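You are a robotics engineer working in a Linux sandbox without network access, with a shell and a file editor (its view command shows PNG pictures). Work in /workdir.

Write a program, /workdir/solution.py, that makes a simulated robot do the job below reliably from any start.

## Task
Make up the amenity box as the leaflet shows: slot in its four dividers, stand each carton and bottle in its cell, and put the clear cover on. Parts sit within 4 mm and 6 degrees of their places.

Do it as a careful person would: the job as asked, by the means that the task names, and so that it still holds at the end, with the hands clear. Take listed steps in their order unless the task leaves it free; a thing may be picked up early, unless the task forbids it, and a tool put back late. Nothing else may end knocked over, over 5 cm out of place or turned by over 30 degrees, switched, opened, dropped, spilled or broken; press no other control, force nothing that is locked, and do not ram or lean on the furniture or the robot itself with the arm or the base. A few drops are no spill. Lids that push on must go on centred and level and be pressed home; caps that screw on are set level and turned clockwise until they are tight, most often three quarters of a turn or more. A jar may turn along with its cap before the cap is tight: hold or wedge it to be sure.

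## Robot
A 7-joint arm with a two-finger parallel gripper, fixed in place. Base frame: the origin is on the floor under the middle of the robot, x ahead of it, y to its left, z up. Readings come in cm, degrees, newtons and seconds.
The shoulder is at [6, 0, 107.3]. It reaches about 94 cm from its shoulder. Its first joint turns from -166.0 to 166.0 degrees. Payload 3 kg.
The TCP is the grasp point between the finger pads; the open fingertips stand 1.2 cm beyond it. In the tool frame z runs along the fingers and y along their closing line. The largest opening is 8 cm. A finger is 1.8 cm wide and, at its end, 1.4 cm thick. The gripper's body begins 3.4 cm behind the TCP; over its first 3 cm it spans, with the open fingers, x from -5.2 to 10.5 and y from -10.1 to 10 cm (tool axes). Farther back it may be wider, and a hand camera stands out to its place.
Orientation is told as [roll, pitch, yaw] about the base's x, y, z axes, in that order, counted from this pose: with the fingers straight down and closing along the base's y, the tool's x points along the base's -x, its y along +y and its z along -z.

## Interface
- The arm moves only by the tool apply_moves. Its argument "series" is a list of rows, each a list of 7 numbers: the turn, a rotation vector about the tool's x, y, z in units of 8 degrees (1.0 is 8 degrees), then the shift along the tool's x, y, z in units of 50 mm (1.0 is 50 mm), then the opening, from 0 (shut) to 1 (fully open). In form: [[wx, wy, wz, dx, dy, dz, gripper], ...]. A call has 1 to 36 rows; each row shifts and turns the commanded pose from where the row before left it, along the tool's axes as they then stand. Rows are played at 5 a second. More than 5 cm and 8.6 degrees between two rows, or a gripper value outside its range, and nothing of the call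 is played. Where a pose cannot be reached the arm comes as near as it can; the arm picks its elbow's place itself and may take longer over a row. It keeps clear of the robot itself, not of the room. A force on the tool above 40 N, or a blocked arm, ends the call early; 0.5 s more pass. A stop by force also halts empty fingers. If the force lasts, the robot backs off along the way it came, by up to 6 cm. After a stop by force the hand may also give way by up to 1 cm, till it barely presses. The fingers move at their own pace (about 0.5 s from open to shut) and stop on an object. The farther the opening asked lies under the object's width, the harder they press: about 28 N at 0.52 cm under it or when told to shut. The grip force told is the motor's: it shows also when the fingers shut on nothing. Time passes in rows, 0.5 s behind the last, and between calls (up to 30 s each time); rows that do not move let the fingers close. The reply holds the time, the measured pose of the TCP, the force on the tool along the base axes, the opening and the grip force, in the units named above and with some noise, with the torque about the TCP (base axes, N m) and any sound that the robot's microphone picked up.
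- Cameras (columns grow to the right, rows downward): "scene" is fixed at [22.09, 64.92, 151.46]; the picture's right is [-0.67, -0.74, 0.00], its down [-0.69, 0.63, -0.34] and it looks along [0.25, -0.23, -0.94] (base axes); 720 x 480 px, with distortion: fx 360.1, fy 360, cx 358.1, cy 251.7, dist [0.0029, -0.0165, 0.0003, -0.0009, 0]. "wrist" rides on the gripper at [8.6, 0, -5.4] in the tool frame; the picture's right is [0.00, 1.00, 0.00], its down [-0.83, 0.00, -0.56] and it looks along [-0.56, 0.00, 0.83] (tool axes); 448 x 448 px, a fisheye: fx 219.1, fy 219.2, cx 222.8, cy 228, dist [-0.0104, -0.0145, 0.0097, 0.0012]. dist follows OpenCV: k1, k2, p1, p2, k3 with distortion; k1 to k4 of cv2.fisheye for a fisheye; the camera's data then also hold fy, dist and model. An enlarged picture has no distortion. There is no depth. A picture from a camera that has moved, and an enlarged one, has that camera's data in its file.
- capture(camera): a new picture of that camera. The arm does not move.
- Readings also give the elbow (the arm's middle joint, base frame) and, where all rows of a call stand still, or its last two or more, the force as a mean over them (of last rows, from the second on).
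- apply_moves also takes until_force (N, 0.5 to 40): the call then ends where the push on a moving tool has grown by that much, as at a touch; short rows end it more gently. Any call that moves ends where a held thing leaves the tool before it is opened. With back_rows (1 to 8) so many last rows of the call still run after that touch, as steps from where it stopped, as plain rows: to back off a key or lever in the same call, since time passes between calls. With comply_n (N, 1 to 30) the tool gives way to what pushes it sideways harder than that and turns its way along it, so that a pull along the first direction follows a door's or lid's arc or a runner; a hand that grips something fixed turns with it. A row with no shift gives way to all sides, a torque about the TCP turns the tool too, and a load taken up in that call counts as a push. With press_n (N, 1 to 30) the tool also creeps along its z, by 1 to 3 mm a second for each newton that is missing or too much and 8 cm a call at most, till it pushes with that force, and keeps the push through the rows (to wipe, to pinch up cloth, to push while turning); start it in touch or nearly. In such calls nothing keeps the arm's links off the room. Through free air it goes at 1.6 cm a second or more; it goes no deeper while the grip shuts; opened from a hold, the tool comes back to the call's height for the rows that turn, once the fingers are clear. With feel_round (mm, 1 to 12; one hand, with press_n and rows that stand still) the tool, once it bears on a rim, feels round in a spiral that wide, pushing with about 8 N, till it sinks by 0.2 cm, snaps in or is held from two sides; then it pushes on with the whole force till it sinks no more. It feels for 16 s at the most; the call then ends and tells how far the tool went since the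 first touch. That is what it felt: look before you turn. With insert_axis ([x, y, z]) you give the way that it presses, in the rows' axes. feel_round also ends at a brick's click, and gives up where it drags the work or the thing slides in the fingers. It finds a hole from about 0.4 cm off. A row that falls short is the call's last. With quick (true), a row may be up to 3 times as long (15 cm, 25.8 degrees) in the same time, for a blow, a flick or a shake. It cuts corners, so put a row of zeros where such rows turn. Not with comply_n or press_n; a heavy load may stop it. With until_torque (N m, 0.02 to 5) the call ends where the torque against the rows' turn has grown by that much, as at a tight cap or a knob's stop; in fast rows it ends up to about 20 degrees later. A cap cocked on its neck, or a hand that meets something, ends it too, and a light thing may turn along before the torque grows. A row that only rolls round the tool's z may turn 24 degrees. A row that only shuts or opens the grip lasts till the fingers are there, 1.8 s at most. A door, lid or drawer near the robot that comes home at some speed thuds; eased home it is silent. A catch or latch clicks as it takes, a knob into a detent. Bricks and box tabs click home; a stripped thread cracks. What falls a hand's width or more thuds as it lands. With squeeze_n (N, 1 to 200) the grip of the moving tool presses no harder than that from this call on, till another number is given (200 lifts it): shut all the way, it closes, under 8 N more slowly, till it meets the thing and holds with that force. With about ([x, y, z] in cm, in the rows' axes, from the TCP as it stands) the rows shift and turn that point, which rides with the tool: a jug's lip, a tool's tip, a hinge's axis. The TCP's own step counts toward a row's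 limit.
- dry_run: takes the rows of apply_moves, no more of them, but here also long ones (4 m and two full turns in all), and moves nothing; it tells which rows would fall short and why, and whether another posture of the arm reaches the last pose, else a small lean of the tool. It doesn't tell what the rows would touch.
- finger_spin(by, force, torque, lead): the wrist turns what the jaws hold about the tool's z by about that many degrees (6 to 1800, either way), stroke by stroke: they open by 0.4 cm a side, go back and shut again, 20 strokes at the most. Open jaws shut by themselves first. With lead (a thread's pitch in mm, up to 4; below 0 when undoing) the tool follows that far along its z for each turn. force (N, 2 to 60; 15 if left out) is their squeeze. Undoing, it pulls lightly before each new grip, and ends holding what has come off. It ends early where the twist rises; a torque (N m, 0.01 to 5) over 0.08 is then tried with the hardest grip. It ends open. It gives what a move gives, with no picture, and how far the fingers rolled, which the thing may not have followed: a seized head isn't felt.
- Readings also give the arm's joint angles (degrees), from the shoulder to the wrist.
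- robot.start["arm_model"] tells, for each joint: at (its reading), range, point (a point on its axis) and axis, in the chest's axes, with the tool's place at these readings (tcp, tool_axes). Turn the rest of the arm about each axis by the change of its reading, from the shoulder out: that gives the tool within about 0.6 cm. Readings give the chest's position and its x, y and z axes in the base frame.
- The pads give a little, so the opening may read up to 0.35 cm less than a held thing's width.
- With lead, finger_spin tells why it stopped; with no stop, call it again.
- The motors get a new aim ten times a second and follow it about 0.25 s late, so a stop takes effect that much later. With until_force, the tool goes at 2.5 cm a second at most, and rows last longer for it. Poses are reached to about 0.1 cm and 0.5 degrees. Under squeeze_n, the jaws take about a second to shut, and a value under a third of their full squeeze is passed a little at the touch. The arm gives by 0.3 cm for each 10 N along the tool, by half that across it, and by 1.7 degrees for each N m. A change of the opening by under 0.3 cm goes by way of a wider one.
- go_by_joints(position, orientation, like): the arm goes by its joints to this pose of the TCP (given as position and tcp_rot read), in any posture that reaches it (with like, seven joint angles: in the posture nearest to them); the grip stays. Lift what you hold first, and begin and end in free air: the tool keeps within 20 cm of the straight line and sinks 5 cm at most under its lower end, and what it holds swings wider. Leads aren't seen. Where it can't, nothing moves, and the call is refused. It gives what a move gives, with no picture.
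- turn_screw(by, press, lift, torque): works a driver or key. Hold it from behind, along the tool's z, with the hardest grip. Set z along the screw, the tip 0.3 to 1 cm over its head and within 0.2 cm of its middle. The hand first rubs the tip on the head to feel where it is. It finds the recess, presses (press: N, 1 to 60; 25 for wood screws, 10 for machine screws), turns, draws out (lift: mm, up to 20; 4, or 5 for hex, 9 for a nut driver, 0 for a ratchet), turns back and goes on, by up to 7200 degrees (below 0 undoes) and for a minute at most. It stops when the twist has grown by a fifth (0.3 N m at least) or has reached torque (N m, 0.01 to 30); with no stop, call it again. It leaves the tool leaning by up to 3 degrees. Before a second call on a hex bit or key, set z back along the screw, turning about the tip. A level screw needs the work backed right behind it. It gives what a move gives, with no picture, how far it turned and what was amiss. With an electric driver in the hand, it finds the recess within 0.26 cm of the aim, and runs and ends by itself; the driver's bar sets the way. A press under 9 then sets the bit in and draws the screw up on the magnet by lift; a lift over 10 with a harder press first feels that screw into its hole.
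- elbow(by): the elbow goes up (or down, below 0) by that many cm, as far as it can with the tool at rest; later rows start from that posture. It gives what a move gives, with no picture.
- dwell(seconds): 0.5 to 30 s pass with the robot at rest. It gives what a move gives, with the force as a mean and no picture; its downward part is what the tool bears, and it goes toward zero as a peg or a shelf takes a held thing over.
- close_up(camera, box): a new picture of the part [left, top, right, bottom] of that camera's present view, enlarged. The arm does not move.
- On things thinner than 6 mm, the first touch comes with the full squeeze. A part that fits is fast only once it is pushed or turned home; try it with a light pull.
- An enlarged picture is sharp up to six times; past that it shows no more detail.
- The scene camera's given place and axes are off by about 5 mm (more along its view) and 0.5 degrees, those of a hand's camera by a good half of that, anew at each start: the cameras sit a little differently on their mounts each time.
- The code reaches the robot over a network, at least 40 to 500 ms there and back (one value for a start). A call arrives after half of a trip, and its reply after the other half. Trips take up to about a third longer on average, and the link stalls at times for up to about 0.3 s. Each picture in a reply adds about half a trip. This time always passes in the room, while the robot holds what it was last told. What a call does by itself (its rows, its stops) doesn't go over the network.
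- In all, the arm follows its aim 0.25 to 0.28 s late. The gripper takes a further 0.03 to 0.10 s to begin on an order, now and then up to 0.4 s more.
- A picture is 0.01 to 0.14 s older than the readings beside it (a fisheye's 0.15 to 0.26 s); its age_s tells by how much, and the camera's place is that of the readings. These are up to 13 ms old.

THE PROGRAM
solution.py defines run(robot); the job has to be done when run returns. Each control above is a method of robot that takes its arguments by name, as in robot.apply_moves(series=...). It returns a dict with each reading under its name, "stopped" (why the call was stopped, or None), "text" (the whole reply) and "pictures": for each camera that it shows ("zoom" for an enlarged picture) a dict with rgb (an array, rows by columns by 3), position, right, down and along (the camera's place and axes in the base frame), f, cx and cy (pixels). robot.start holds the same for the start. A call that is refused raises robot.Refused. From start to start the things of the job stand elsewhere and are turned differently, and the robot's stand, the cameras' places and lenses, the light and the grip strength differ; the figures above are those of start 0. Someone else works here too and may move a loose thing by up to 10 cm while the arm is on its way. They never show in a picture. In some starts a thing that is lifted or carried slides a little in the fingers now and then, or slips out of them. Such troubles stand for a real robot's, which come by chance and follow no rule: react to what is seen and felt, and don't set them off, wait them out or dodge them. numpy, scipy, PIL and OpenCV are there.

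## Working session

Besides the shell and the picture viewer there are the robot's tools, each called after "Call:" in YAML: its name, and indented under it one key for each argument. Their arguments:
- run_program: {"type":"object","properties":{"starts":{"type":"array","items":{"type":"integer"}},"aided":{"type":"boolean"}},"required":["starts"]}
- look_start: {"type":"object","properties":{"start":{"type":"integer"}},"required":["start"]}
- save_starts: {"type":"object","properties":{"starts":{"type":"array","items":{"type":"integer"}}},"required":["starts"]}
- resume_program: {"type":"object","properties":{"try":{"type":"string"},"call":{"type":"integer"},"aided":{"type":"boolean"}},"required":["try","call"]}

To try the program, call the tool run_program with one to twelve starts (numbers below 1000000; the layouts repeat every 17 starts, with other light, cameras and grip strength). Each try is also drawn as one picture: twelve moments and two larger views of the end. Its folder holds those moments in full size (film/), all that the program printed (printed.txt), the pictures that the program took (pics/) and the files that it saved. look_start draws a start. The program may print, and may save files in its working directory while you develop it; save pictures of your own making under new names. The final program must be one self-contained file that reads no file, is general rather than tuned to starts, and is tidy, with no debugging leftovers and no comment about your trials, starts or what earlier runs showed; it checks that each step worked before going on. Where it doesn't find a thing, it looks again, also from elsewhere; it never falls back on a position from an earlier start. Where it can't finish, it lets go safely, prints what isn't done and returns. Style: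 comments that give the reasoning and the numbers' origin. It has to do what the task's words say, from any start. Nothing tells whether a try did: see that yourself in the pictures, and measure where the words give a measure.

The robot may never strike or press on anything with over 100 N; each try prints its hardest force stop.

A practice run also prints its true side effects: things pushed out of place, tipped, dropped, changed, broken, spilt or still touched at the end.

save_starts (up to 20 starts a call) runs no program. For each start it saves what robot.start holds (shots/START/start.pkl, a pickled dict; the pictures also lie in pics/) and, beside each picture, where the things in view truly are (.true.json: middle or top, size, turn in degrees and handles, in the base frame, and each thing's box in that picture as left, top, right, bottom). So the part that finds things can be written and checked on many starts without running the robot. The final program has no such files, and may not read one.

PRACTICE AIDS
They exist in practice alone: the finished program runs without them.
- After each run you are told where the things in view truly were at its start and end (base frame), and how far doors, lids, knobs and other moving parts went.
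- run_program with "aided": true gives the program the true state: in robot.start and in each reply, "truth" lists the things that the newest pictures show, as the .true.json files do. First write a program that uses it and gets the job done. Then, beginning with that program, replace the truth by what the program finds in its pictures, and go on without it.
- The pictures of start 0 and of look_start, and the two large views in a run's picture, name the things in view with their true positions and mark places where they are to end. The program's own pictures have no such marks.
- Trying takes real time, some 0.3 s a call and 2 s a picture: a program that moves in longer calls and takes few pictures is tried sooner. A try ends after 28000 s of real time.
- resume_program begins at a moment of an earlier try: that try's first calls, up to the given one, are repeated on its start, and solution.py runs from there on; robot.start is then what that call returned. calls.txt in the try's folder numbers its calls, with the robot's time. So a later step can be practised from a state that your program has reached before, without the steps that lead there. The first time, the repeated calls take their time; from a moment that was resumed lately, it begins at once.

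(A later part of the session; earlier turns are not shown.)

```bash
cd /workdir; cat src/10_geometry.py src/20_shape.py src/25_parts.py
```

```text
import collections
import contextlib
import functools
import itertools

import cv2
import numpy as np
from scipy import ndimage
from scipy.optimize import least_squares
from scipy.spatial.transform import Rotation

# ----------------------------------------------------------------------------------------------
# Poses: 4x4 matrices, lengths in cm, angles in degrees unless a name says otherwise.
# ----------------------------------------------------------------------------------------------

X, Y, Z = np.eye(3)
inverse = np.linalg.inv
rng = np.random.default_rng(0)


def pose(position=(0, 0, 0), axes=np.eye(3)):
    """One pose, or one for each row of positions."""
    T = np.zeros((*np.shape(position)[:-1], 4, 4))
    T[..., :3, :3], T[..., :3, 3], T[..., 3, 3] = axes, position, 1
    return T


def shift(x=0.0, y=0.0, z=0.0):
    return pose((x, y, z))


def turn(axis, degrees):
    return pose(axes=Rotation.from_rotvec(np.radians(degrees) * np.asarray(axis, float)).as_matrix())


def twist(v):
    """The pose for a shift v[:3] and a rotation vector v[3:] (radians)."""
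    return pose(v[:3], cv2.Rodrigues(np.asarray(v[3:], float))[0])


def untwist(T):
    return np.r_[T[:3, 3], Rotation.from_matrix(T[:3, :3]).as_rotvec()]


def apply(T, points):
    """The points moved by the pose, or by each of many."""
    return np.asarray(points, float) @ np.swapaxes(T[..., :3, :3], -1, -2) + (T[:3, 3] if T.ndim == 2 else T[:, None, :3, 3])


def unit(v):
    return v / np.maximum(np.linalg.norm(v, axis=-1, keepdims=True), 1e-9)


def wrap(degrees, period=360.0):
    return (degrees + period / 2) % period - period / 2


def heading(v):
    return np.degrees(np.arctan2(v[..., 1], v[..., 0]))


def angle(a, b):
    return float(np.degrees(np.arccos(np.clip(unit(np.asarray(a, float)) @ unit(np.asarray(b, float)), -1, 1))))


def gap(A, B):
    """Distance and angle between two poses."""
    v = untwist(inverse(A) @ B)
    return float(np.linalg.norm(v[:3])), float(np.degrees(np.linalg.norm(v[3:])))


def between(A, B, share):
    """The pose that far along the straight line and the shortest turn from A to B."""
    return A @ twist(share * untwist(inverse(A) @ B))


def spread(*axes):
    """All combinations of the given values, one to a row."""
    return np.stack(np.meshgrid(*axes, indexing="ij"), -1).reshape(-1, len(axes))
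# ----------------------------------------------------------------------------------------------
# Shapes: solids made of blocks and of cylinders on their z axis, with sample points on the edges.
# ----------------------------------------------------------------------------------------------

def block(x, y, z):
    """A block from three ranges; a single number stands for a width centred on zero."""
    return np.array([(-v / 2, v / 2) if np.isscalar(v) else sorted(v) for v in (x, y, z)], float).T


class Shape:
    ROUNDING = 0.05  # the radius of every edge, as measured in close-ups

    def __init__(self, blocks=(), cylinders=(), stripes=(), clear=False, floor=None, pitch=0.9):
        """cylinders: (radius, bottom, top); stripes: printed rectangles, as blocks without height;
        clear: the blocks hide nothing; floor: edges at this height are left out, since the contact
        shadow blurs them; pitch: the length of an edge's pieces."""
        self.blocks = np.array(blocks, float).reshape(-1, 2, 3)
        self.cylinders = list(cylinders)
        self.clear = clear
        round_hulls = [block(a * r, b * r, (z0, z1)) for r, z0, z1 in cylinders for a, b in ((2, 1), (1, 2), (1.6, 1.6))]
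        self.hulls = np.array(list(self.blocks) + round_hulls)
        self.low, self.high = self.hulls[:, 0].min(0), self.hulls[:, 1].max(0)
        self.middle, self.size = (self.low + self.high) / 2, self.high - self.low
        self.corners = spread(*zip(self.low, self.high))
        self.lever = np.hypot(np.roll(self.size, 1), np.roll(self.size, 2)) / 2  # of its corners, about each axis
        self.core = self.blocks[0].mean(0) if len(self.blocks) else self.middle  # the middle, ribs and knob aside
        rows = [row for b in self.blocks for row in self._block_edges(b, pitch)]
        rows += [row for c in cylinders for row in self._rims(*c)]
        rows = [r for r in rows if self._exposed(r[0], r[2], r[3]) and (floor is None or r[0][2] > floor + 0.01)]
        for low, high in stripes:
            for y in (low[1], high[1]):
                rows += [(np.array([x, y, high[2]]), X, Z, Z, half) for x, half in self._cuts(low[0], high[0], pitch)]
        self.point, self.tangent, self.face_a, self.face_b, self.half = map(np.array, zip(*rows))

    @staticmethod
    def _cuts(start, end, pitch):
        """Middles and half lengths of the pieces of an edge; its rounded ends are left out."""
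        start, end = start + 0.08, end - 0.08
        n = max(1, round((end - start) / pitch))
        half = (end - start) / n / 2
        return [(start + (2 * i + 1) * half, half) for i in range(n)]

    def _block_edges(self, limits, pitch):
        for along in range(3):
            a, b = (along + 1) % 3, (along + 2) % 3
            for i, j in itertools.product((0, 1), repeat=2):
                for place, half in self._cuts(*limits[:, along], pitch):
                    p = np.zeros(3)
                    p[[along, a, b]] = place, limits[i, a], limits[j, b]
                    yield p, np.eye(3)[along], np.eye(3)[a] * (2 * i - 1), np.eye(3)[b] * (2 * j - 1), half

    @staticmethod
    def _rims(radius, bottom, top, n=20):
        for a in np.arange(n) * 2 * np.pi / n:
            out = np.array([np.cos(a), np.sin(a), 0])
            for z, sign in ((bottom, -1), (top, 1)):
                yield radius * out + z * Z, np.cross(Z, out), out, sign * Z, 0.1 * radius

    def _exposed(self, p, a, b):
        """False for an edge that lies against another solid of the shape."""
        return not self.contains(p + 0.03 * np.array([a + b, a - b, b - a])).any()

    def contains(self, points, margin=0.0):
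        p = points[:, None]
        inside = ((p > self.blocks[:, 0] - margin) & (p < self.blocks[:, 1] + margin)).all(2).any(1)
        for r, z0, z1 in self.cylinders:
            inside |= ((np.hypot(points[:, 0], points[:, 1]) < r + margin)
                       & (points[:, 2] > z0 - margin) & (points[:, 2] < z1 + margin))
        return inside

    def entry(self, eye, points, margin, opaque=False):
        """How far along the rays from eye to the points (all in its frame) they meet the shape, grown by margin:
        1 at the point, and infinite if they miss. A clear shape's blocks count only if taken as opaque."""
        def slabs(blocks, rays):
            t0, t1 = ((blocks[:, i] + grow - eye) / rays[:, None] for i, grow in enumerate((-margin, margin)))
            return np.minimum(t0, t1).max(2), np.maximum(t0, t1).min(2)

        rays, first = points - eye, np.full(len(points), np.inf)
        rays = np.where(np.abs(rays) < 1e-9, 1e-9, rays)
        near = np.less(*slabs(np.array([[self.low, self.high]]), rays))[:, 0]
        rays = rays[near]
        spans = [slabs(self.blocks if opaque or not self.clear else self.blocks[:0], rays)]
        for r, z0, z1 in self.cylinders:
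            a, b = (rays[:, :2] ** 2).sum(1), rays[:, :2] @ eye[:2]
            root = np.sqrt(np.maximum(b * b - a * (eye[:2] @ eye[:2] - (r + margin) ** 2), 0))
            enter, leave = slabs(block(99, 99, (z0, z1))[None], rays)
            spans.append((np.maximum(((-b - root) / a)[:, None], enter), np.minimum(((-b + root) / a)[:, None], leave)))
        enter, leave = map(np.hstack, zip(*spans))
        first[near] = np.where((enter < leave) & (leave > 0), enter, np.inf).min(1)
        return first

    def hides(self, eye, points, margin):
        return self.entry(eye, points, margin) < 1

    def edges(self, eye):
        """Points, tangents and half lengths of the edge pieces that show from eye."""
        sight = unit(eye - self.point)
        see_a, see_b = (sight * self.face_a).sum(1), (sight * self.face_b).sum(1)
        # A rounded edge shows as a crease halfway round its fillet, or as an outline where the sight grazes it.
        middle = unit(self.face_a + self.face_b)
        graze = unit(np.cross(self.tangent, sight))
        graze *= np.sign((graze * middle).sum(1))[:, None]
        bulge = np.where(((see_a > 0) & (see_b > 0))[:, None], middle, graze)
        printed = (self.face_a * self.face_b).sum(1) > 0.5
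        point = self.point + self.ROUNDING * (bulge - self.face_a - self.face_b) * ~printed[:, None]
        # The crease before a face that is barely seen would be mistaken for the outline just behind it.
        faint = (np.minimum(see_a, see_b) > 0) & (np.minimum(see_a, see_b) < 0.1)
        index = np.flatnonzero(self.clear | ((np.maximum(see_a, see_b) > 0) & ~faint))
        point, tangent, half = [point[index]], [self.tangent[index]], [self.half[index]]
        reach = np.hypot(eye[0], eye[1])
        for r, z0, z1 in self.cylinders:
            if reach > 1.2 * r:
                for sign, (z, h) in itertools.product((1, -1), self._cuts(z0, z1, 0.4)):
                    a = np.arctan2(eye[1], eye[0]) + sign * np.arccos(r / reach)
                    point.append([[r * np.cos(a), r * np.sin(a), z]])
                    tangent.append([Z])
                    half.append([h])
        point, tangent, half = np.concatenate(point), np.concatenate(tangent), np.concatenate(half)
        shown = ~self.hides(eye, point, -self.ROUNDING * 0.9)
        return point[shown], tangent[shown], half[shown]


class Group:
    """Shapes that are fitted as one, given as (shape, pose) pairs; the first one's outline stands for them all."""

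    def __init__(self, members):
        self.members, self.corners = members, members[0][0].corners

    def edges(self, eye):
        pieces = []
        for shape, T in self.members:
            point, tangent, half = shape.edges(apply(inverse(T), eye))
            point, shown = apply(T, point), np.ones(len(point), bool)
            for other, back in [(other, inverse(P)) for other, P in self.members if P is not T]:
                shown &= ~other.hides(apply(back, eye), apply(back, point), 0.15)
            pieces.append((point[shown], tangent[shown] @ T[:3, :3].T, half[shown]))
        return map(np.concatenate, zip(*pieces))
# ----------------------------------------------------------------------------------------------
# The kit. Sizes were measured by fitting blocks to close-ups from many sides. Each part's frame
# has its origin under its middle, x along its length and z up.
# ----------------------------------------------------------------------------------------------

BASE, FLOOR, RIM = 1.0, 1.2, 3.4  # heights of the box's base plate, of the floor inside and of its walls
INNER_X, INNER_Y = 9.6, 4.0  # half its inner length and width; the front, with the short cells, is -y
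WALL = 0.5
PLAIN_Y, GROOVED_Y = 1.73, -0.72  # slots of the long dividers
SHORT_XS = (-3.65, 3.05)  # slots of the short dividers
PARTITION_X = 6.5  # the low fixed wall between the bottles
SLOT, RIB = 0.47, 0.31  # width of a slot; width and depth of the ribs that form it
SHEET, SHEET_HEIGHT = 0.4, 3.2  # thickness and height of the dividers
RACK_FLOOR, CLIP_TOP = 0.6, 1.6
CLIPS = [shift(s * x, y, RACK_FLOOR) for x, y in ((7.0, 3.5), (7.0, 0.0), (5.0, -3.5)) for s in (1, -1)]
TIP = 1.2  # how far the fingertips stand beyond the TCP
FULL_OPENING = 8.0


def rib_pair(middle):
    return [(middle + s * SLOT / 2, middle + s * (SLOT / 2 + RIB)) for s in (1, -1)]


def box_shape():
    up = (BASE, RIM)
    blocks = [block(22.9, 11.25, (0, BASE)), block(2 * INNER_X, 2 * INNER_Y, (BASE, FLOOR)),
              block((PARTITION_X - 0.15, PARTITION_X + 0.15), (-INNER_Y, -1.05), (BASE, 2.6))]
    for s in (1, -1):
        blocks.append(block(2 * (INNER_X + WALL), (s * INNER_Y, s * (INNER_Y + WALL)), up))
        blocks.append(block((s * INNER_X, s * (INNER_X + WALL)), 2 * INNER_Y, up))
        blocks += [block((s * INNER_X, s * (INNER_X - 0.3)), y, up) for y in rib_pair(PLAIN_Y) + rib_pair(GROOVED_Y)]
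    blocks += [block(x, (-INNER_Y, 0.3 - INNER_Y), up) for middle in SHORT_XS for x in rib_pair(middle)]
    return Shape(blocks, floor=0)


def divider_shape(length, grooves=()):
    up = (0, SHEET_HEIGHT)
    ribs = [block(x, (-SHEET / 2 - 0.3, -SHEET / 2), up) for middle in grooves for x in rib_pair(middle)]
    return Shape([block(length, SHEET, up)] + ribs, pitch=min(0.6, length / 9))


def carton_shape(length, width, height):
    return Shape([block(length, width, (0, height))], stripes=[block(length, 0.18 * width, (height, height))], pitch=0.7)


def rack_shape():
    return Shape([block(20.0, 10.0, (0, RACK_FLOOR))]
                 + [block((x - 0.93, x + 0.93), (y + s * 0.26, y + s * 0.9), (RACK_FLOOR, CLIP_TOP))
                    for x, y, _ in (T[:3, 3] for T in CLIPS) for s in (1, -1)], floor=0)


BOX = box_shape()
PLAIN, GROOVED, SHORT = divider_shape(19.12), divider_shape(19.12, SHORT_XS), divider_shape(3.0)
DENTAL, SHOWER_CAP, SEWING_KIT = carton_shape(18.3, 1.8, 4.0), carton_shape(5.5, 2.3, 4.6), carton_shape(6.1, 2.3, 4.6)
CARTONS = DENTAL, SHOWER_CAP, SEWING_KIT
BOTTLE = Shape(cylinders=[(1.33, 0, 3.92), (1.05, 3.92, 5.9)])
COVER = Shape([block(21.0, 9.8, (0, 6.77))], [(0.66, 6.77, 7.63), (1.17, 7.63, 8.8)], clear=True)
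RACK = rack_shape()
IN_RACK = [shift(x, y, RACK_FLOOR) for x, y in ((0, 3.5), (0, 0), (-5, -3.5), (5, -3.5))]  # the four dividers, in order
FULL_RACK = Shape([*RACK.blocks, *[b + T[:3, 3] for s, T in zip((PLAIN, GROOVED, SHORT, SHORT), IN_RACK) for b in s.blocks]], floor=0)
# An A3 board; its frame has the origin in the middle of its lower edge, z up the face and y into it.
LEAFLET = Shape([block(42.0, (0, 0.3), (0, 29.7))], pitch=3.0)
LEAFLET_LEAN = 15.0
# What to keep clear of: 3 mm more in front for the doubt in its place, and its prop behind.
LEAFLET_BULK = np.array([block(42.6, (-0.3, 0.3), (0, 30)), block(20.0, (0, 12), (0, 22))])


def hand_blocks(opening):
    """The hand in the tool's frame, within the sizes given for it, as the scene camera shows it from the side:
    the body, the block on its back, the camera with its bracket, the wrist, and last the tapering fingers."""
    blocks = [block(5.4, 20.2, (-10.0, -3.4)), block((-5.3, 0), 4.4, (-8.7, -4.7)), block((7.0, 10.5), 4.6, (-6.4, -5.0)),
              block((0, 11.4), 4.6, (-10.5, -6.4)), block(11.0, 11.0, (-30.0, -10.0))]
    for s in (1, -1):
        pad = s * opening / 2
        blocks += [block(1.8, (pad, pad + s * 1.4), (-0.6, TIP)), block(2.1, (pad + s * 0.3, pad + s * 2.6), (-3.4, -0.6))]
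    return np.array(blocks)


@functools.lru_cache(maxsize=None)
def hand_shape(opening):
    """What of the hand stands in its own camera's way: the fingers, and the body as far as its rounded edge shows."""
    return Shape([block((-3.2, 1.4), 20.2, (-10.0, -3.4)), *hand_blocks(opening)[-4:]], pitch=50)
```

```bash
cd /workdir; cat src/30_view.py src/35_search.py
```

```text
# ----------------------------------------------------------------------------------------------
# Pictures, and the fit of a shape's edges to them.
# ----------------------------------------------------------------------------------------------


# Colours as log(red/green) and log(blue/green), which shadows leave alone, less those of the dresser's top,
# with the radius that holds nine tenths of their pixels. Read off the parts under a dozen lights.
COLOURS = dict(wood=(0.0, 0.0, 0.11), blue=(-0.66, 0.48, 0.26), green=(-0.66, -0.05, 0.22), pink=(0.0, 0.25, 0.12),
               orange=(0.02, -0.36, 0.11), tan=(-0.03, -0.23, 0.12), yellow=(-0.22, -0.21, 0.12),
               brass=(-0.19, -0.46, 0.12), white=(-0.37, 0.14, 0.1), grey=(-0.31, 0.04, 0.14), misty=(-0.27, 0.11, 0.11),
               paper=(-0.33, 0.11, 0.13))


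class Mount:
    """How a camera truly sits, relative to the place and axes that it reports, and its colour cast."""

    def __init__(self):
        self.fix = np.eye(4)
        self.wood = np.array([0.43, -0.26])  # the dresser's colour in a camera without a cast

    def balance(self, views):
        """Follows the dresser's colour, the commonest one near the usual, to where it lies in these views."""
        tints = np.concatenate([v.tint[::4, ::4].reshape(-1, 2) for v in views])
        for width in (0.08, 0.06, 0.05, 0.04, 0.04):
            weights = np.exp(-0.5 * ((tints - self.wood) ** 2).sum(1) / width ** 2) + 1e-12
            self.wood = weights @ tints / weights.sum()


class View:
    def __init__(self, picture, mount, hand=None, opening=None):
        """hand, opening: the tool's pose and the jaws' width, for a picture from the wrist."""
        self.rgb, self.mount, self.hand, self.opening = picture["rgb"], mount, hand, opening
        axes = np.array([picture["right"], picture["down"], picture["along"]]).T
        self.told = pose(picture["position"], Rotation.from_matrix(axes).as_matrix())
        self.focal = np.array([picture["f"], picture.get("fy", picture["f"])], float)
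        self.centre = np.array([picture["cx"], picture["cy"]], float)
        self.model = picture.get("model")
        self.dist = np.asarray(picture.get("dist", ()), float)
        self.size = np.array(self.rgb.shape[1::-1])
        self.smooth = cv2.GaussianBlur(self.rgb.astype(np.float32) + 12, (0, 0), 0.7)  # 12 tames dark grain in ratios
        self.tint = np.log(self.smooth[..., ::2] / self.smooth[..., 1:2])

    @property
    def pose(self):
        return self.told @ self.mount.fix

    def pixels(self, points):
        """Pixels of points given in the camera's frame."""
        xy, z = points[..., :2], points[..., 2:]
        if self.model == "fisheye":
            r = np.maximum(np.linalg.norm(xy, axis=-1, keepdims=True), 1e-9)
            a = np.minimum(np.arctan2(r, z), 1.5)
            xy = xy / r * a * np.polyval(np.r_[self.dist[::-1], 1], a * a)
        else:
            xy = xy / np.maximum(z, 1e-3)
            if self.model:
                k1, k2, p1, p2, k3 = self.dist
                r2 = np.minimum((xy ** 2).sum(-1, keepdims=True), 3.0)  # the polynomial folds back farther out
                xy = (xy * (1 + r2 * (k1 + r2 * (k2 + r2 * k3))) + r2 * [p2, p1]
                      + 2 * xy * (xy @ [p2, p1])[..., None])
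        return xy * self.focal + self.centre

    def project(self, points):
        return self.pixels(apply(inverse(self.pose), points))

    def inside(self, pixels, border=2):
        ok = ((pixels >= border) & (pixels <= self.size - 1 - border)).all(-1)
        if self.model == "fisheye":  # the lens's picture is a disc that just fits the frame
            ok &= np.linalg.norm(pixels - self.size / 2, axis=-1) < self.size[0] / 2 - border
        return ok

    def sample(self, image, pixels):
        flat = pixels.reshape(-1, 2).astype(np.float32)
        # remap takes no more than 32766 rows or columns
        grid = np.resize(flat, (-(-len(flat) // 512), 512, 2))
        out = cv2.remap(image, grid, None, cv2.INTER_LINEAR, borderMode=cv2.BORDER_REPLICATE)
        return out.reshape((-1,) + image.shape[2:])[:len(flat)].reshape(pixels.shape[:-1] + image.shape[2:])

    def likeness(self, colours, pixels):
        """From 0 to 1, how like one of the colours each pixel is."""
        tint = self.sample(self.tint, pixels) - self.mount.wood
        return np.max([1 / (1 + (((tint - COLOURS[c][:2]) ** 2).sum(-1) / COLOURS[c][2] ** 2) ** 2) for c in colours], 0)

    def free(self):
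        """A mask of the pixels that the hand leaves free, for when there are too many points to trace."""
        mask = np.ones(self.rgb.shape[:2], np.float32)
        if self.hand is not None:
            for low, high in hand_shape(round(self.opening, 1)).blocks:
                cuts = np.linspace(low[1], high[1], 9)  # in slices, as the fisheye bends long edges
                for ends in zip(cuts, cuts[1:]):
                    outline = self.project(apply(self.hand, spread((low[0], high[0]), ends, (max(low[2], -5), high[2]))))
                    cv2.fillConvexPoly(mask, cv2.convexHull(np.clip(outline, -9000, 9000).astype(np.int32)), 0)
        return mask

    def shows(self, points, others=(), margin=0.1):
        """Which points are in the picture, and behind neither the hand nor the other (shape, pose) pairs."""
        eye = self.pose[:3, 3]
        ok = self.inside(self.project(points))
        solids = list(others)
        if self.hand is not None:
            solids.append((hand_shape(round(self.opening, 1)), self.hand))
        for shape, T in solids:
            back = inverse(T)
            ok[ok] = ~shape.hides(apply(back, eye), apply(back, points[ok]), margin)
        return ok


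class Track:
    """The edges found in one view within reach (cm) of where a shape at pose T would show its own."""

    STEPS = 4  # candidate edges kept for each piece

    def __init__(self, view, shape, T, reach, others=(), colours=()):
        """colours: if given, an edge counts only where one of them shows within 5 pixels."""
        self.view = view
        to_camera = inverse(view.pose) @ T
        point, tangent, half = shape.edges(inverse(to_camera)[:3, 3])
        shown = view.shows(apply(T, point), others, 0.1 + reach / 4)
        ends = [view.pixels(apply(to_camera, point + s * half[:, None] * tangent)) for s in (-1, 1)]
        length = np.linalg.norm(ends[1] - ends[0], axis=1)
        shown &= length > 1.0
        self.point, self.axis, self.count = point[shown], np.abs(tangent[shown]).argmax(1), int(shown.sum())
        if not self.count:
            return
        along = (ends[1] - ends[0])[shown]
        self.normal = unit(along[:, ::-1] * [1, -1])
        seen = apply(to_camera, self.point)
        middle = view.pixels(seen)
        self.base = (middle * self.normal).sum(1)
        self.scale = view.focal[0] / np.maximum(np.linalg.norm(seen, axis=1) if view.model else seen[:, 2], 1)
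        # Profiles across each piece, averaged along it against the grain.
        self.span = int(np.clip(reach * np.median(self.scale), 3, 70)) + 2
        across = np.arange(-self.span, self.span + 1)
        grid = (middle[:, None, None] + across[:, None, None] * self.normal[:, None, None]
                + np.linspace(-0.4, 0.4, 5)[:, None] * along[:, None, None])
        profile = view.sample(view.smooth, grid).mean(2)
        slope = np.gradient(profile, axis=1)
        strength = np.linalg.norm(slope, axis=2) * view.inside(grid[:, :, 2])
        left, mid, right = strength[:, :-2], strength[:, 1:-1], strength[:, 2:]
        # An edge is placed by its slope, but weighed by the slope's ratio to the brightness, which shadows leave alone.
        contrast = np.linalg.norm(slope / profile, axis=2)[:, 1:-1]
        peak = np.where((mid > left) & (mid >= right) & (left * right > 0), contrast, 0)
        if colours:
            beside = ndimage.maximum_filter1d(view.likeness(colours, grid[:, 1:-1, 2]), 11, axis=1)
            peak *= np.clip(2.5 * beside - 0.2, 0, 1)
        offset = across[1:-1] + 0.5 * (left - right) / np.minimum(left - 2 * mid + right, -1e-9)
        # 0.03 a pixel is about the weakest true edge (a wall's top against its side); grain stays under 0.01.
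        self.ridge = peak ** 2 / (peak ** 2 + 0.03 ** 2)
        best = np.argsort(-peak, axis=1)[:, :self.STEPS]
        self.found = self.base[:, None] + np.take_along_axis(offset, best, 1)
        self.weight = np.take_along_axis(self.ridge * np.sqrt(peak / (peak.max(1, keepdims=True) + 1e-9)), best, 1)

    def across(self, to_camera):
        return (self.view.pixels(apply(to_camera, self.point)) * self.normal).sum(-1)

    def misses(self, across, blur):
        """How far (pixels) each piece is from the edges within about blur (cm), how sure that is, and
        the spread that its miss is judged by."""
        sigma = np.hypot(blur * self.scale, 0.6)
        miss = self.found - across[:, None]
        like = self.weight * np.exp(-0.5 * (miss / sigma[:, None]) ** 2)
        total = like.sum(1)
        return (like * miss).sum(1) / (total + 1e-9), total / (total + 0.15), sigma

    def votes(self, moves, blur):
        """The summed strength of the edges that the pieces fall on, for many sets of moves (pixels) at once."""
        width = max(1.0, blur * np.median(self.scale))
        ridge = ndimage.grey_dilation(self.ridge, size=(1, 2 * int(width / 2) + 1))
        ridge = np.pad(ndimage.gaussian_filter1d(ridge, width / 2, axis=1), ((0, 0), (1, 1)))
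        place = np.clip((moves + (self.span + 0.5)).astype(int), 0, ridge.shape[1] - 1)
        return ridge[np.arange(self.count), place].sum(1)


def linearise(tracks, placer, size):
    """Where the tracks' pieces show under the parameters x, as a function, and its slopes at zero;
    placer(x) gives each track's shape-to-camera pose."""
    def predict(x):
        return [t.across(T) for t, T in zip(tracks, placer(x))]

    at = np.concatenate(predict(np.zeros(size)))
    return predict, np.stack([(np.concatenate(predict(1e-4 * e)) - at) / 1e-4 for e in np.eye(size)], 1)


def adjust(tracks, placer, prior, blurs, mean=0.0):
    """Gauss-Newton for the parameters under which the tracks' edges fit; they are expected within prior
    of mean. The edges are matched ever more narrowly, by blurs (cm). Returns the parameters and, for
    each piece, how surely it found an edge."""
    prior, x = np.maximum(prior, 1e-6), np.zeros(len(prior))
    predict, slopes = linearise(tracks, placer, len(x))
    for blur in np.repeat(blurs, 3):
        miss, sure, sigma = map(np.concatenate, zip(*[t.misses(a, blur) for t, a in zip(tracks, predict(x))]))
        weighted = slopes * (sure / sigma ** 2)[:, None]
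        x += np.linalg.solve(weighted.T @ slopes + np.diag(prior ** -2), weighted.T @ miss + (mean - x) / prior ** 2)
    return x, sure


def fit(views, shape, T, spans, others=(), pivot=None, colours=(), slack=0.5):
    """The pose near T at which the shape's edges lie on those in the views, and the share of them that do:
    exactly zero if too few of them would be in sight.
    spans: how far it may be shifted (cm) along and turned (degrees) about the axes of pivot, a frame
    that is the shape's own if left out. slack: how far it is expected to be off, as a share of the spans."""
    pivot = T if pivot is None else pivot
    held = inverse(pivot) @ T
    corners = apply(held, shape.corners)
    spans = np.r_[spans[:3], np.radians(spans[3:])]
    sways = spans * np.r_[1, 1, 1, [np.linalg.norm(np.cross(e, corners), axis=1).max() for e in (X, Y, Z)]]
    reach, at, share = max(0.3, np.linalg.norm(sways)), pivot, 0.0
    # A grid of poses first, since a shape's many parallel edges would trap a descent; then two descents.
    for reach, blurs in ((reach, None), (max(0.35, reach / 4), (0.1, 0.05)), (0.2, (0.04, 0.02))):
        tracks = [t for t in (Track(v, shape, at @ held, reach, others, colours) for v in views) if t.count]
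        if sum(t.count for t in tracks) < 8:
            return T, 0.0
        cameras = [inverse(t.view.pose) @ at for t in tracks]

        def placer(x):
            return [camera @ twist(x) @ held for camera in cameras]

        if blurs:
            x, sure = adjust(tracks, placer, spans * slack, blurs, untwist(inverse(at) @ pivot))
            # The few pieces across a long thing say as much about its place as the many along it.
            axes = np.concatenate([t.axis for t in tracks])
            share = float(np.average(sure, weights=np.bincount(axes)[axes] ** -0.5))
        else:
            step = 0.08
            while np.prod(2 * (sways // step) + 1) > 6000:
                step *= 1.15
            grid = spread(*[np.arange(-n, n + 1) * span / max(n, 1) for n, span in zip(sways // step, spans)])
            slopes = np.split(linearise(tracks, placer, 6)[1], np.cumsum([t.count for t in tracks]))
            x = grid[np.argmax(sum(t.votes(grid @ s.T, step) for t, s in zip(tracks, slopes)))]
        at = at @ twist(x)
    return at @ held, share


def refit(views, shape, T, narrow, wide, others=(), pivot=None):
    """As fit, for a shape that has most likely stayed put: the wide search has to fit clearly better to be believed."""
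    near, far = (fit(views, shape, T, spans, others, pivot) for spans in (narrow, wide))
    return far if far[1] > near[1] + 0.05 else near


def support(views, shape, T, others=()):
    """The number of edge pieces that the views bear out at T, less those they don't. Unlike the share, it
    counts against a pose that turns away ribs or a stripe which do show."""
    tracks = [t for t in (Track(v, shape, T, 0.15, others) for v in views) if t.count]
    return sum((t.misses(t.base, 0.02)[1] - 0.4).sum() for t in tracks)
# ----------------------------------------------------------------------------------------------
# Things, and the search for them by colour.
# ----------------------------------------------------------------------------------------------


class Thing:
    def __init__(self, name, shape, colours, spots=(), body=None, period=180, place=None, upright=np.eye(4)):
        """body: points that show one of its colours from wherever they are seen, by default a grid through
        its bulk; spots: more such (colours, points); period: the turn about z after which it looks the same;
        place: where it belongs, in the box's frame; upright: how it stands on level ground."""
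        if body is None:
            inset = np.minimum(0.3, shape.size / 2.5)
            body = spread(*map(np.linspace, shape.low + inset, shape.high - inset, (7, 2, 2)))
        self.name, self.shape, self.colours, self.period = name, shape, colours, period
        self.marks = [(colours, body), *spots]
        self.place, self.upright = place, upright
        self.pose, self.lost = None, True  # where it was last seen, in the base frame, and whether that is in doubt
        self.holder = None  # the rack or the box, if it stands in one
        self.packed = False

    def rests(self):
        """The ways it can lie on level ground, each with the number of regrasps from there to upright. A regrasp
        turns it by a right angle about the jaws' closing line, so a long part gets off its side by way of its end."""
        if self.place is None or self.shape is COVER:
            return [(0, self.upright)]
        side = 1 + (self.shape.size[0] > FULL_OPENING)
        tilts = [(0, np.eye(4)), (side, turn(X, 90)), (2 * (self.shape not in (PLAIN, SHORT)), turn(X, 180))]
        if self.shape is not BOTTLE:
            tilts += [(side, turn(X, -90)), (1, turn(Y, 90)), (1, turn(Y, -90))]
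        return [(rank, self.grounded(T)) for rank, T in tilts]

    def grounded(self, T):
        """The pose turned as T is, in which it touches the ground with its middle over the origin."""
        T = pose(axes=T[:3, :3]) @ shift(*-self.shape.core)
        return shift(z=-apply(T, self.shape.corners)[:, 2].min()) @ T

    def turned(self, T, how):
        return T @ shift(*self.shape.core) @ how @ shift(*-self.shape.core)

    def alike(self, T):
        """The poses in which it looks just as it does at T."""
        flips = [np.eye(4)] + [turn(X, 180)] * (self.shape in (PLAIN, SHORT))
        return [self.turned(T, turn(Z, yaw) @ flip) for yaw in range(0, 360, self.period or 15) for flip in flips]

    def lookalikes(self, T):
        """Poses in which it fills about the same space as at T."""
        if self.shape is COVER:
            return [T]
        turns = [np.eye(4), turn(X, 180)] + [turn(Y, 180), turn(Z, 180)] * (self.shape is GROOVED)
        if self.shape in (SHORT, SHOWER_CAP, SEWING_KIT):
            turns += [turn(Y, 90) @ t for t in turns]
        return [self.turned(T, how) for how in turns]

    def swivel(self, T, sway):
        """The turn about the vertical (degrees) that moves its ends by about sway cm, if a turn shows at T."""
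        round_and_upright = not self.period and abs(T[2, 2]) > 0.7
        return 0.0 if round_and_upright else float(np.clip(50 * sway / self.shape.size.max(), 1, 12))

    def rim(self):
        """Points on the ground 1 cm round the thing, as it stands upright."""
        corners = apply(self.upright, self.shape.corners)
        foot = corners[corners[:, 2] < corners[:, 2].min() + 3]
        (x0, y0, _), (x1, y1, _) = foot.min(0) - 1, foot.max(0) + 1
        return np.r_[spread(np.linspace(x0, x1, 6), (y0, y1), [0]), spread((x0, x1), np.linspace(y0, y1, 5)[1:-1], [0])]

    def looks(self, views, T, others=()):
        """From 0 to 1, how well its colours show if it is at T."""
        shares = []
        for colours, points in self.marks:
            points = apply(T, points)
            seen = np.concatenate([v.likeness(colours, v.project(points))[v.shows(points, others)] for v in views])
            shares.append(seen.sum() / (len(seen) + 1))
        return float(np.mean(shares))


def circle(radius, z):
    return np.array([turn(Z, a)[:3, 0] * radius + z * Z for a in range(0, 360, 45)])


def fixtures():
    """The leaflet, the box and the rack."""
    lean = turn(X, -LEAFLET_LEAN)
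    apron = apply(inverse(lean), np.r_[spread(np.linspace(-20, 20, 9), [-0.8], [0]), spread((-21.8, 21.8), (0.3, 1.5), [0])])
    margin = np.r_[spread(np.linspace(-20.3, 20.3, 9), [0], (0.7, 2.5)), spread((-20.3, 20.3), [0], (5, 8))]
    tray = np.r_[spread(np.linspace(-11, 11, 7), (-5.2, 0, 5.2), [BASE]), spread((-9.8, 0, 9.8), (-4.2, 4.2), [RIM - 0.2])]
    base = spread(np.linspace(-9.6, 9.6, 7), (-4.6, -1.8, 1.8, 4.6), [RACK_FLOOR])
    return (Thing("leaflet", LEAFLET, ("paper",), [(("wood",), apron)], margin, period=360, upright=lean),
            Thing("box", BOX, ("tan",), body=tray),
            Thing("rack", FULL_RACK, ("yellow",), body=base, period=360))


def parts():
    """What goes into the box, in the leaflet's order, each centred in the slot or cell that the leaflet draws it in."""
    def cell(left, right, front, back):
        return shift((left + right) / 2, (front + back) / 2, FLOOR)

    def bottle(name, left, right):
        spots = [(("white",), circle(0.7, 5.8)), (("yellow",), circle(1.2, 4.1))]
        return Thing(name, BOTTLE, ("white", "yellow"), spots, np.r_[circle(1, 0.5), circle(1, 3)], 0, cell(left, right, *row))

    half, (first, second) = SHEET / 2, SHORT_XS
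    row = (-INNER_Y, GROOVED_Y - half)
    return [
        Thing("plain long divider", PLAIN, ("white", "grey"), place=shift(0, PLAIN_Y, FLOOR)),
        Thing("grooved long divider", GROOVED, ("grey",), period=360, place=shift(0, GROOVED_Y, FLOOR)),
        Thing("left short divider", SHORT, ("grey",), place=cell(first, first, *row) @ turn(Z, 90)),
        Thing("right short divider", SHORT, ("grey",), place=cell(second, second, *row) @ turn(Z, 90)),
        Thing("blue dental kit", DENTAL, ("blue",), place=cell(0, 0, PLAIN_Y + half, INNER_Y)),
        Thing("green dental kit", DENTAL, ("green",), place=cell(0, 0, GROOVED_Y + half, PLAIN_Y - half)),
        Thing("shower cap", SHOWER_CAP, ("pink",), place=cell(-INNER_X, first - half, *row)),
        Thing("sewing kit", SEWING_KIT, ("orange",), place=cell(first + half, second - half, *row)),
        bottle("left bottle", second + half, PARTITION_X - 0.15),
        bottle("right bottle", PARTITION_X + 0.15, INNER_X),
        Thing("cover", COVER, ("misty",), [(("brass",), circle(0.6, 8.7))],
              spread(np.linspace(-10, 10, 7), (-4.4, 4.4), (0.4, 6.4)), place=shift(z=FLOOR)),
    ]


class Plan:
    """A map of the ground round a centre, on which the views are laid at any height."""

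    CELL = 0.4

    def __init__(self, views, centre, radius):
        self.views, self.radius, self.centre = views, radius, np.asarray(centre, float)
        steps = np.arange(-radius - 24, radius + 24, self.CELL)  # 24: half the leaflet, the widest thing
        self.points = spread(steps, steps, [0]).reshape(len(steps), len(steps), 3) + self.centre
        self.pixels, self.layers = {}, {}

    def layer(self, colours, height):
        """For each cell, how well the views agree that one of the colours is that high over it."""
        level = round(height / self.CELL)
        if level not in self.pixels:
            self.pixels[level] = []
            for view in self.views:
                seen = apply(inverse(view.pose), self.points + level * self.CELL * Z).astype(np.float32)
                ok = seen[..., 2] > 0.4 * np.linalg.norm(seen, axis=2)
                pixels = view.pixels(seen[ok]).astype(np.float32)
                free = view.inside(pixels) & (view.sample(view.free, pixels) > 0.5)
                ok[ok] = free
                self.pixels[level].append((ok, pixels[free]))
        if (colours, level) not in self.layers:
            total, count = np.zeros((2, *self.points.shape[:2]), np.float32)
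            for view, (ok, pixels) in zip(self.views, self.pixels[level]):
                if len(pixels):
                    total[ok] += view.likeness(colours, pixels)
                    count += ok
            self.layers[colours, level] = total / (count + 0.2)
        return self.layers[colours, level]

    def candidates(self, thing):
        """Yields (score, pose), best first, for the thing standing upright on the ground:
        its colours should fill its bulk, and not the ground round it."""
        rest = thing.upright
        groups = [(colours, apply(rest, points), 1 / len(thing.marks)) for colours, points in thing.marks]
        first = self.layer(thing.colours, groups[0][1][:, 2].min())
        near = np.linalg.norm(self.points - self.centre, axis=2) < self.radius
        seeds = np.argwhere(near & (ndimage.maximum_filter(first, 7) > 0.4))
        groups.append((thing.colours, thing.rim(), -0.5))
        yaws = np.arange(0, max(thing.period, 1), np.clip(90 / thing.shape.size.max(), 3, 12))
        scores = np.zeros((len(yaws), len(seeds)), np.float32)
        cells = seeds @ [len(first), 1]
        for row, yaw in zip(scores, yaws):
            for colours, points, weight in groups:
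                offsets = np.rint(apply(turn(Z, yaw), points)[:, :2] / self.CELL).astype(int) @ [len(first), 1]
                for offset, height in zip(offsets, points[:, 2]):
                    row += weight / len(points) * self.layer(colours, height).take(cells + offset, mode="clip")
        scores, yaws = scores.max(0), yaws[scores.argmax(0)]
        while scores.size and scores.max() > 0.15:
            i = scores.argmax()
            yield float(scores[i]), pose(self.points[tuple(seeds[i])]) @ turn(Z, yaws[i]) @ rest
            scores[np.linalg.norm(seeds - seeds[i], axis=1) * self.CELL < 2.0] = 0
```

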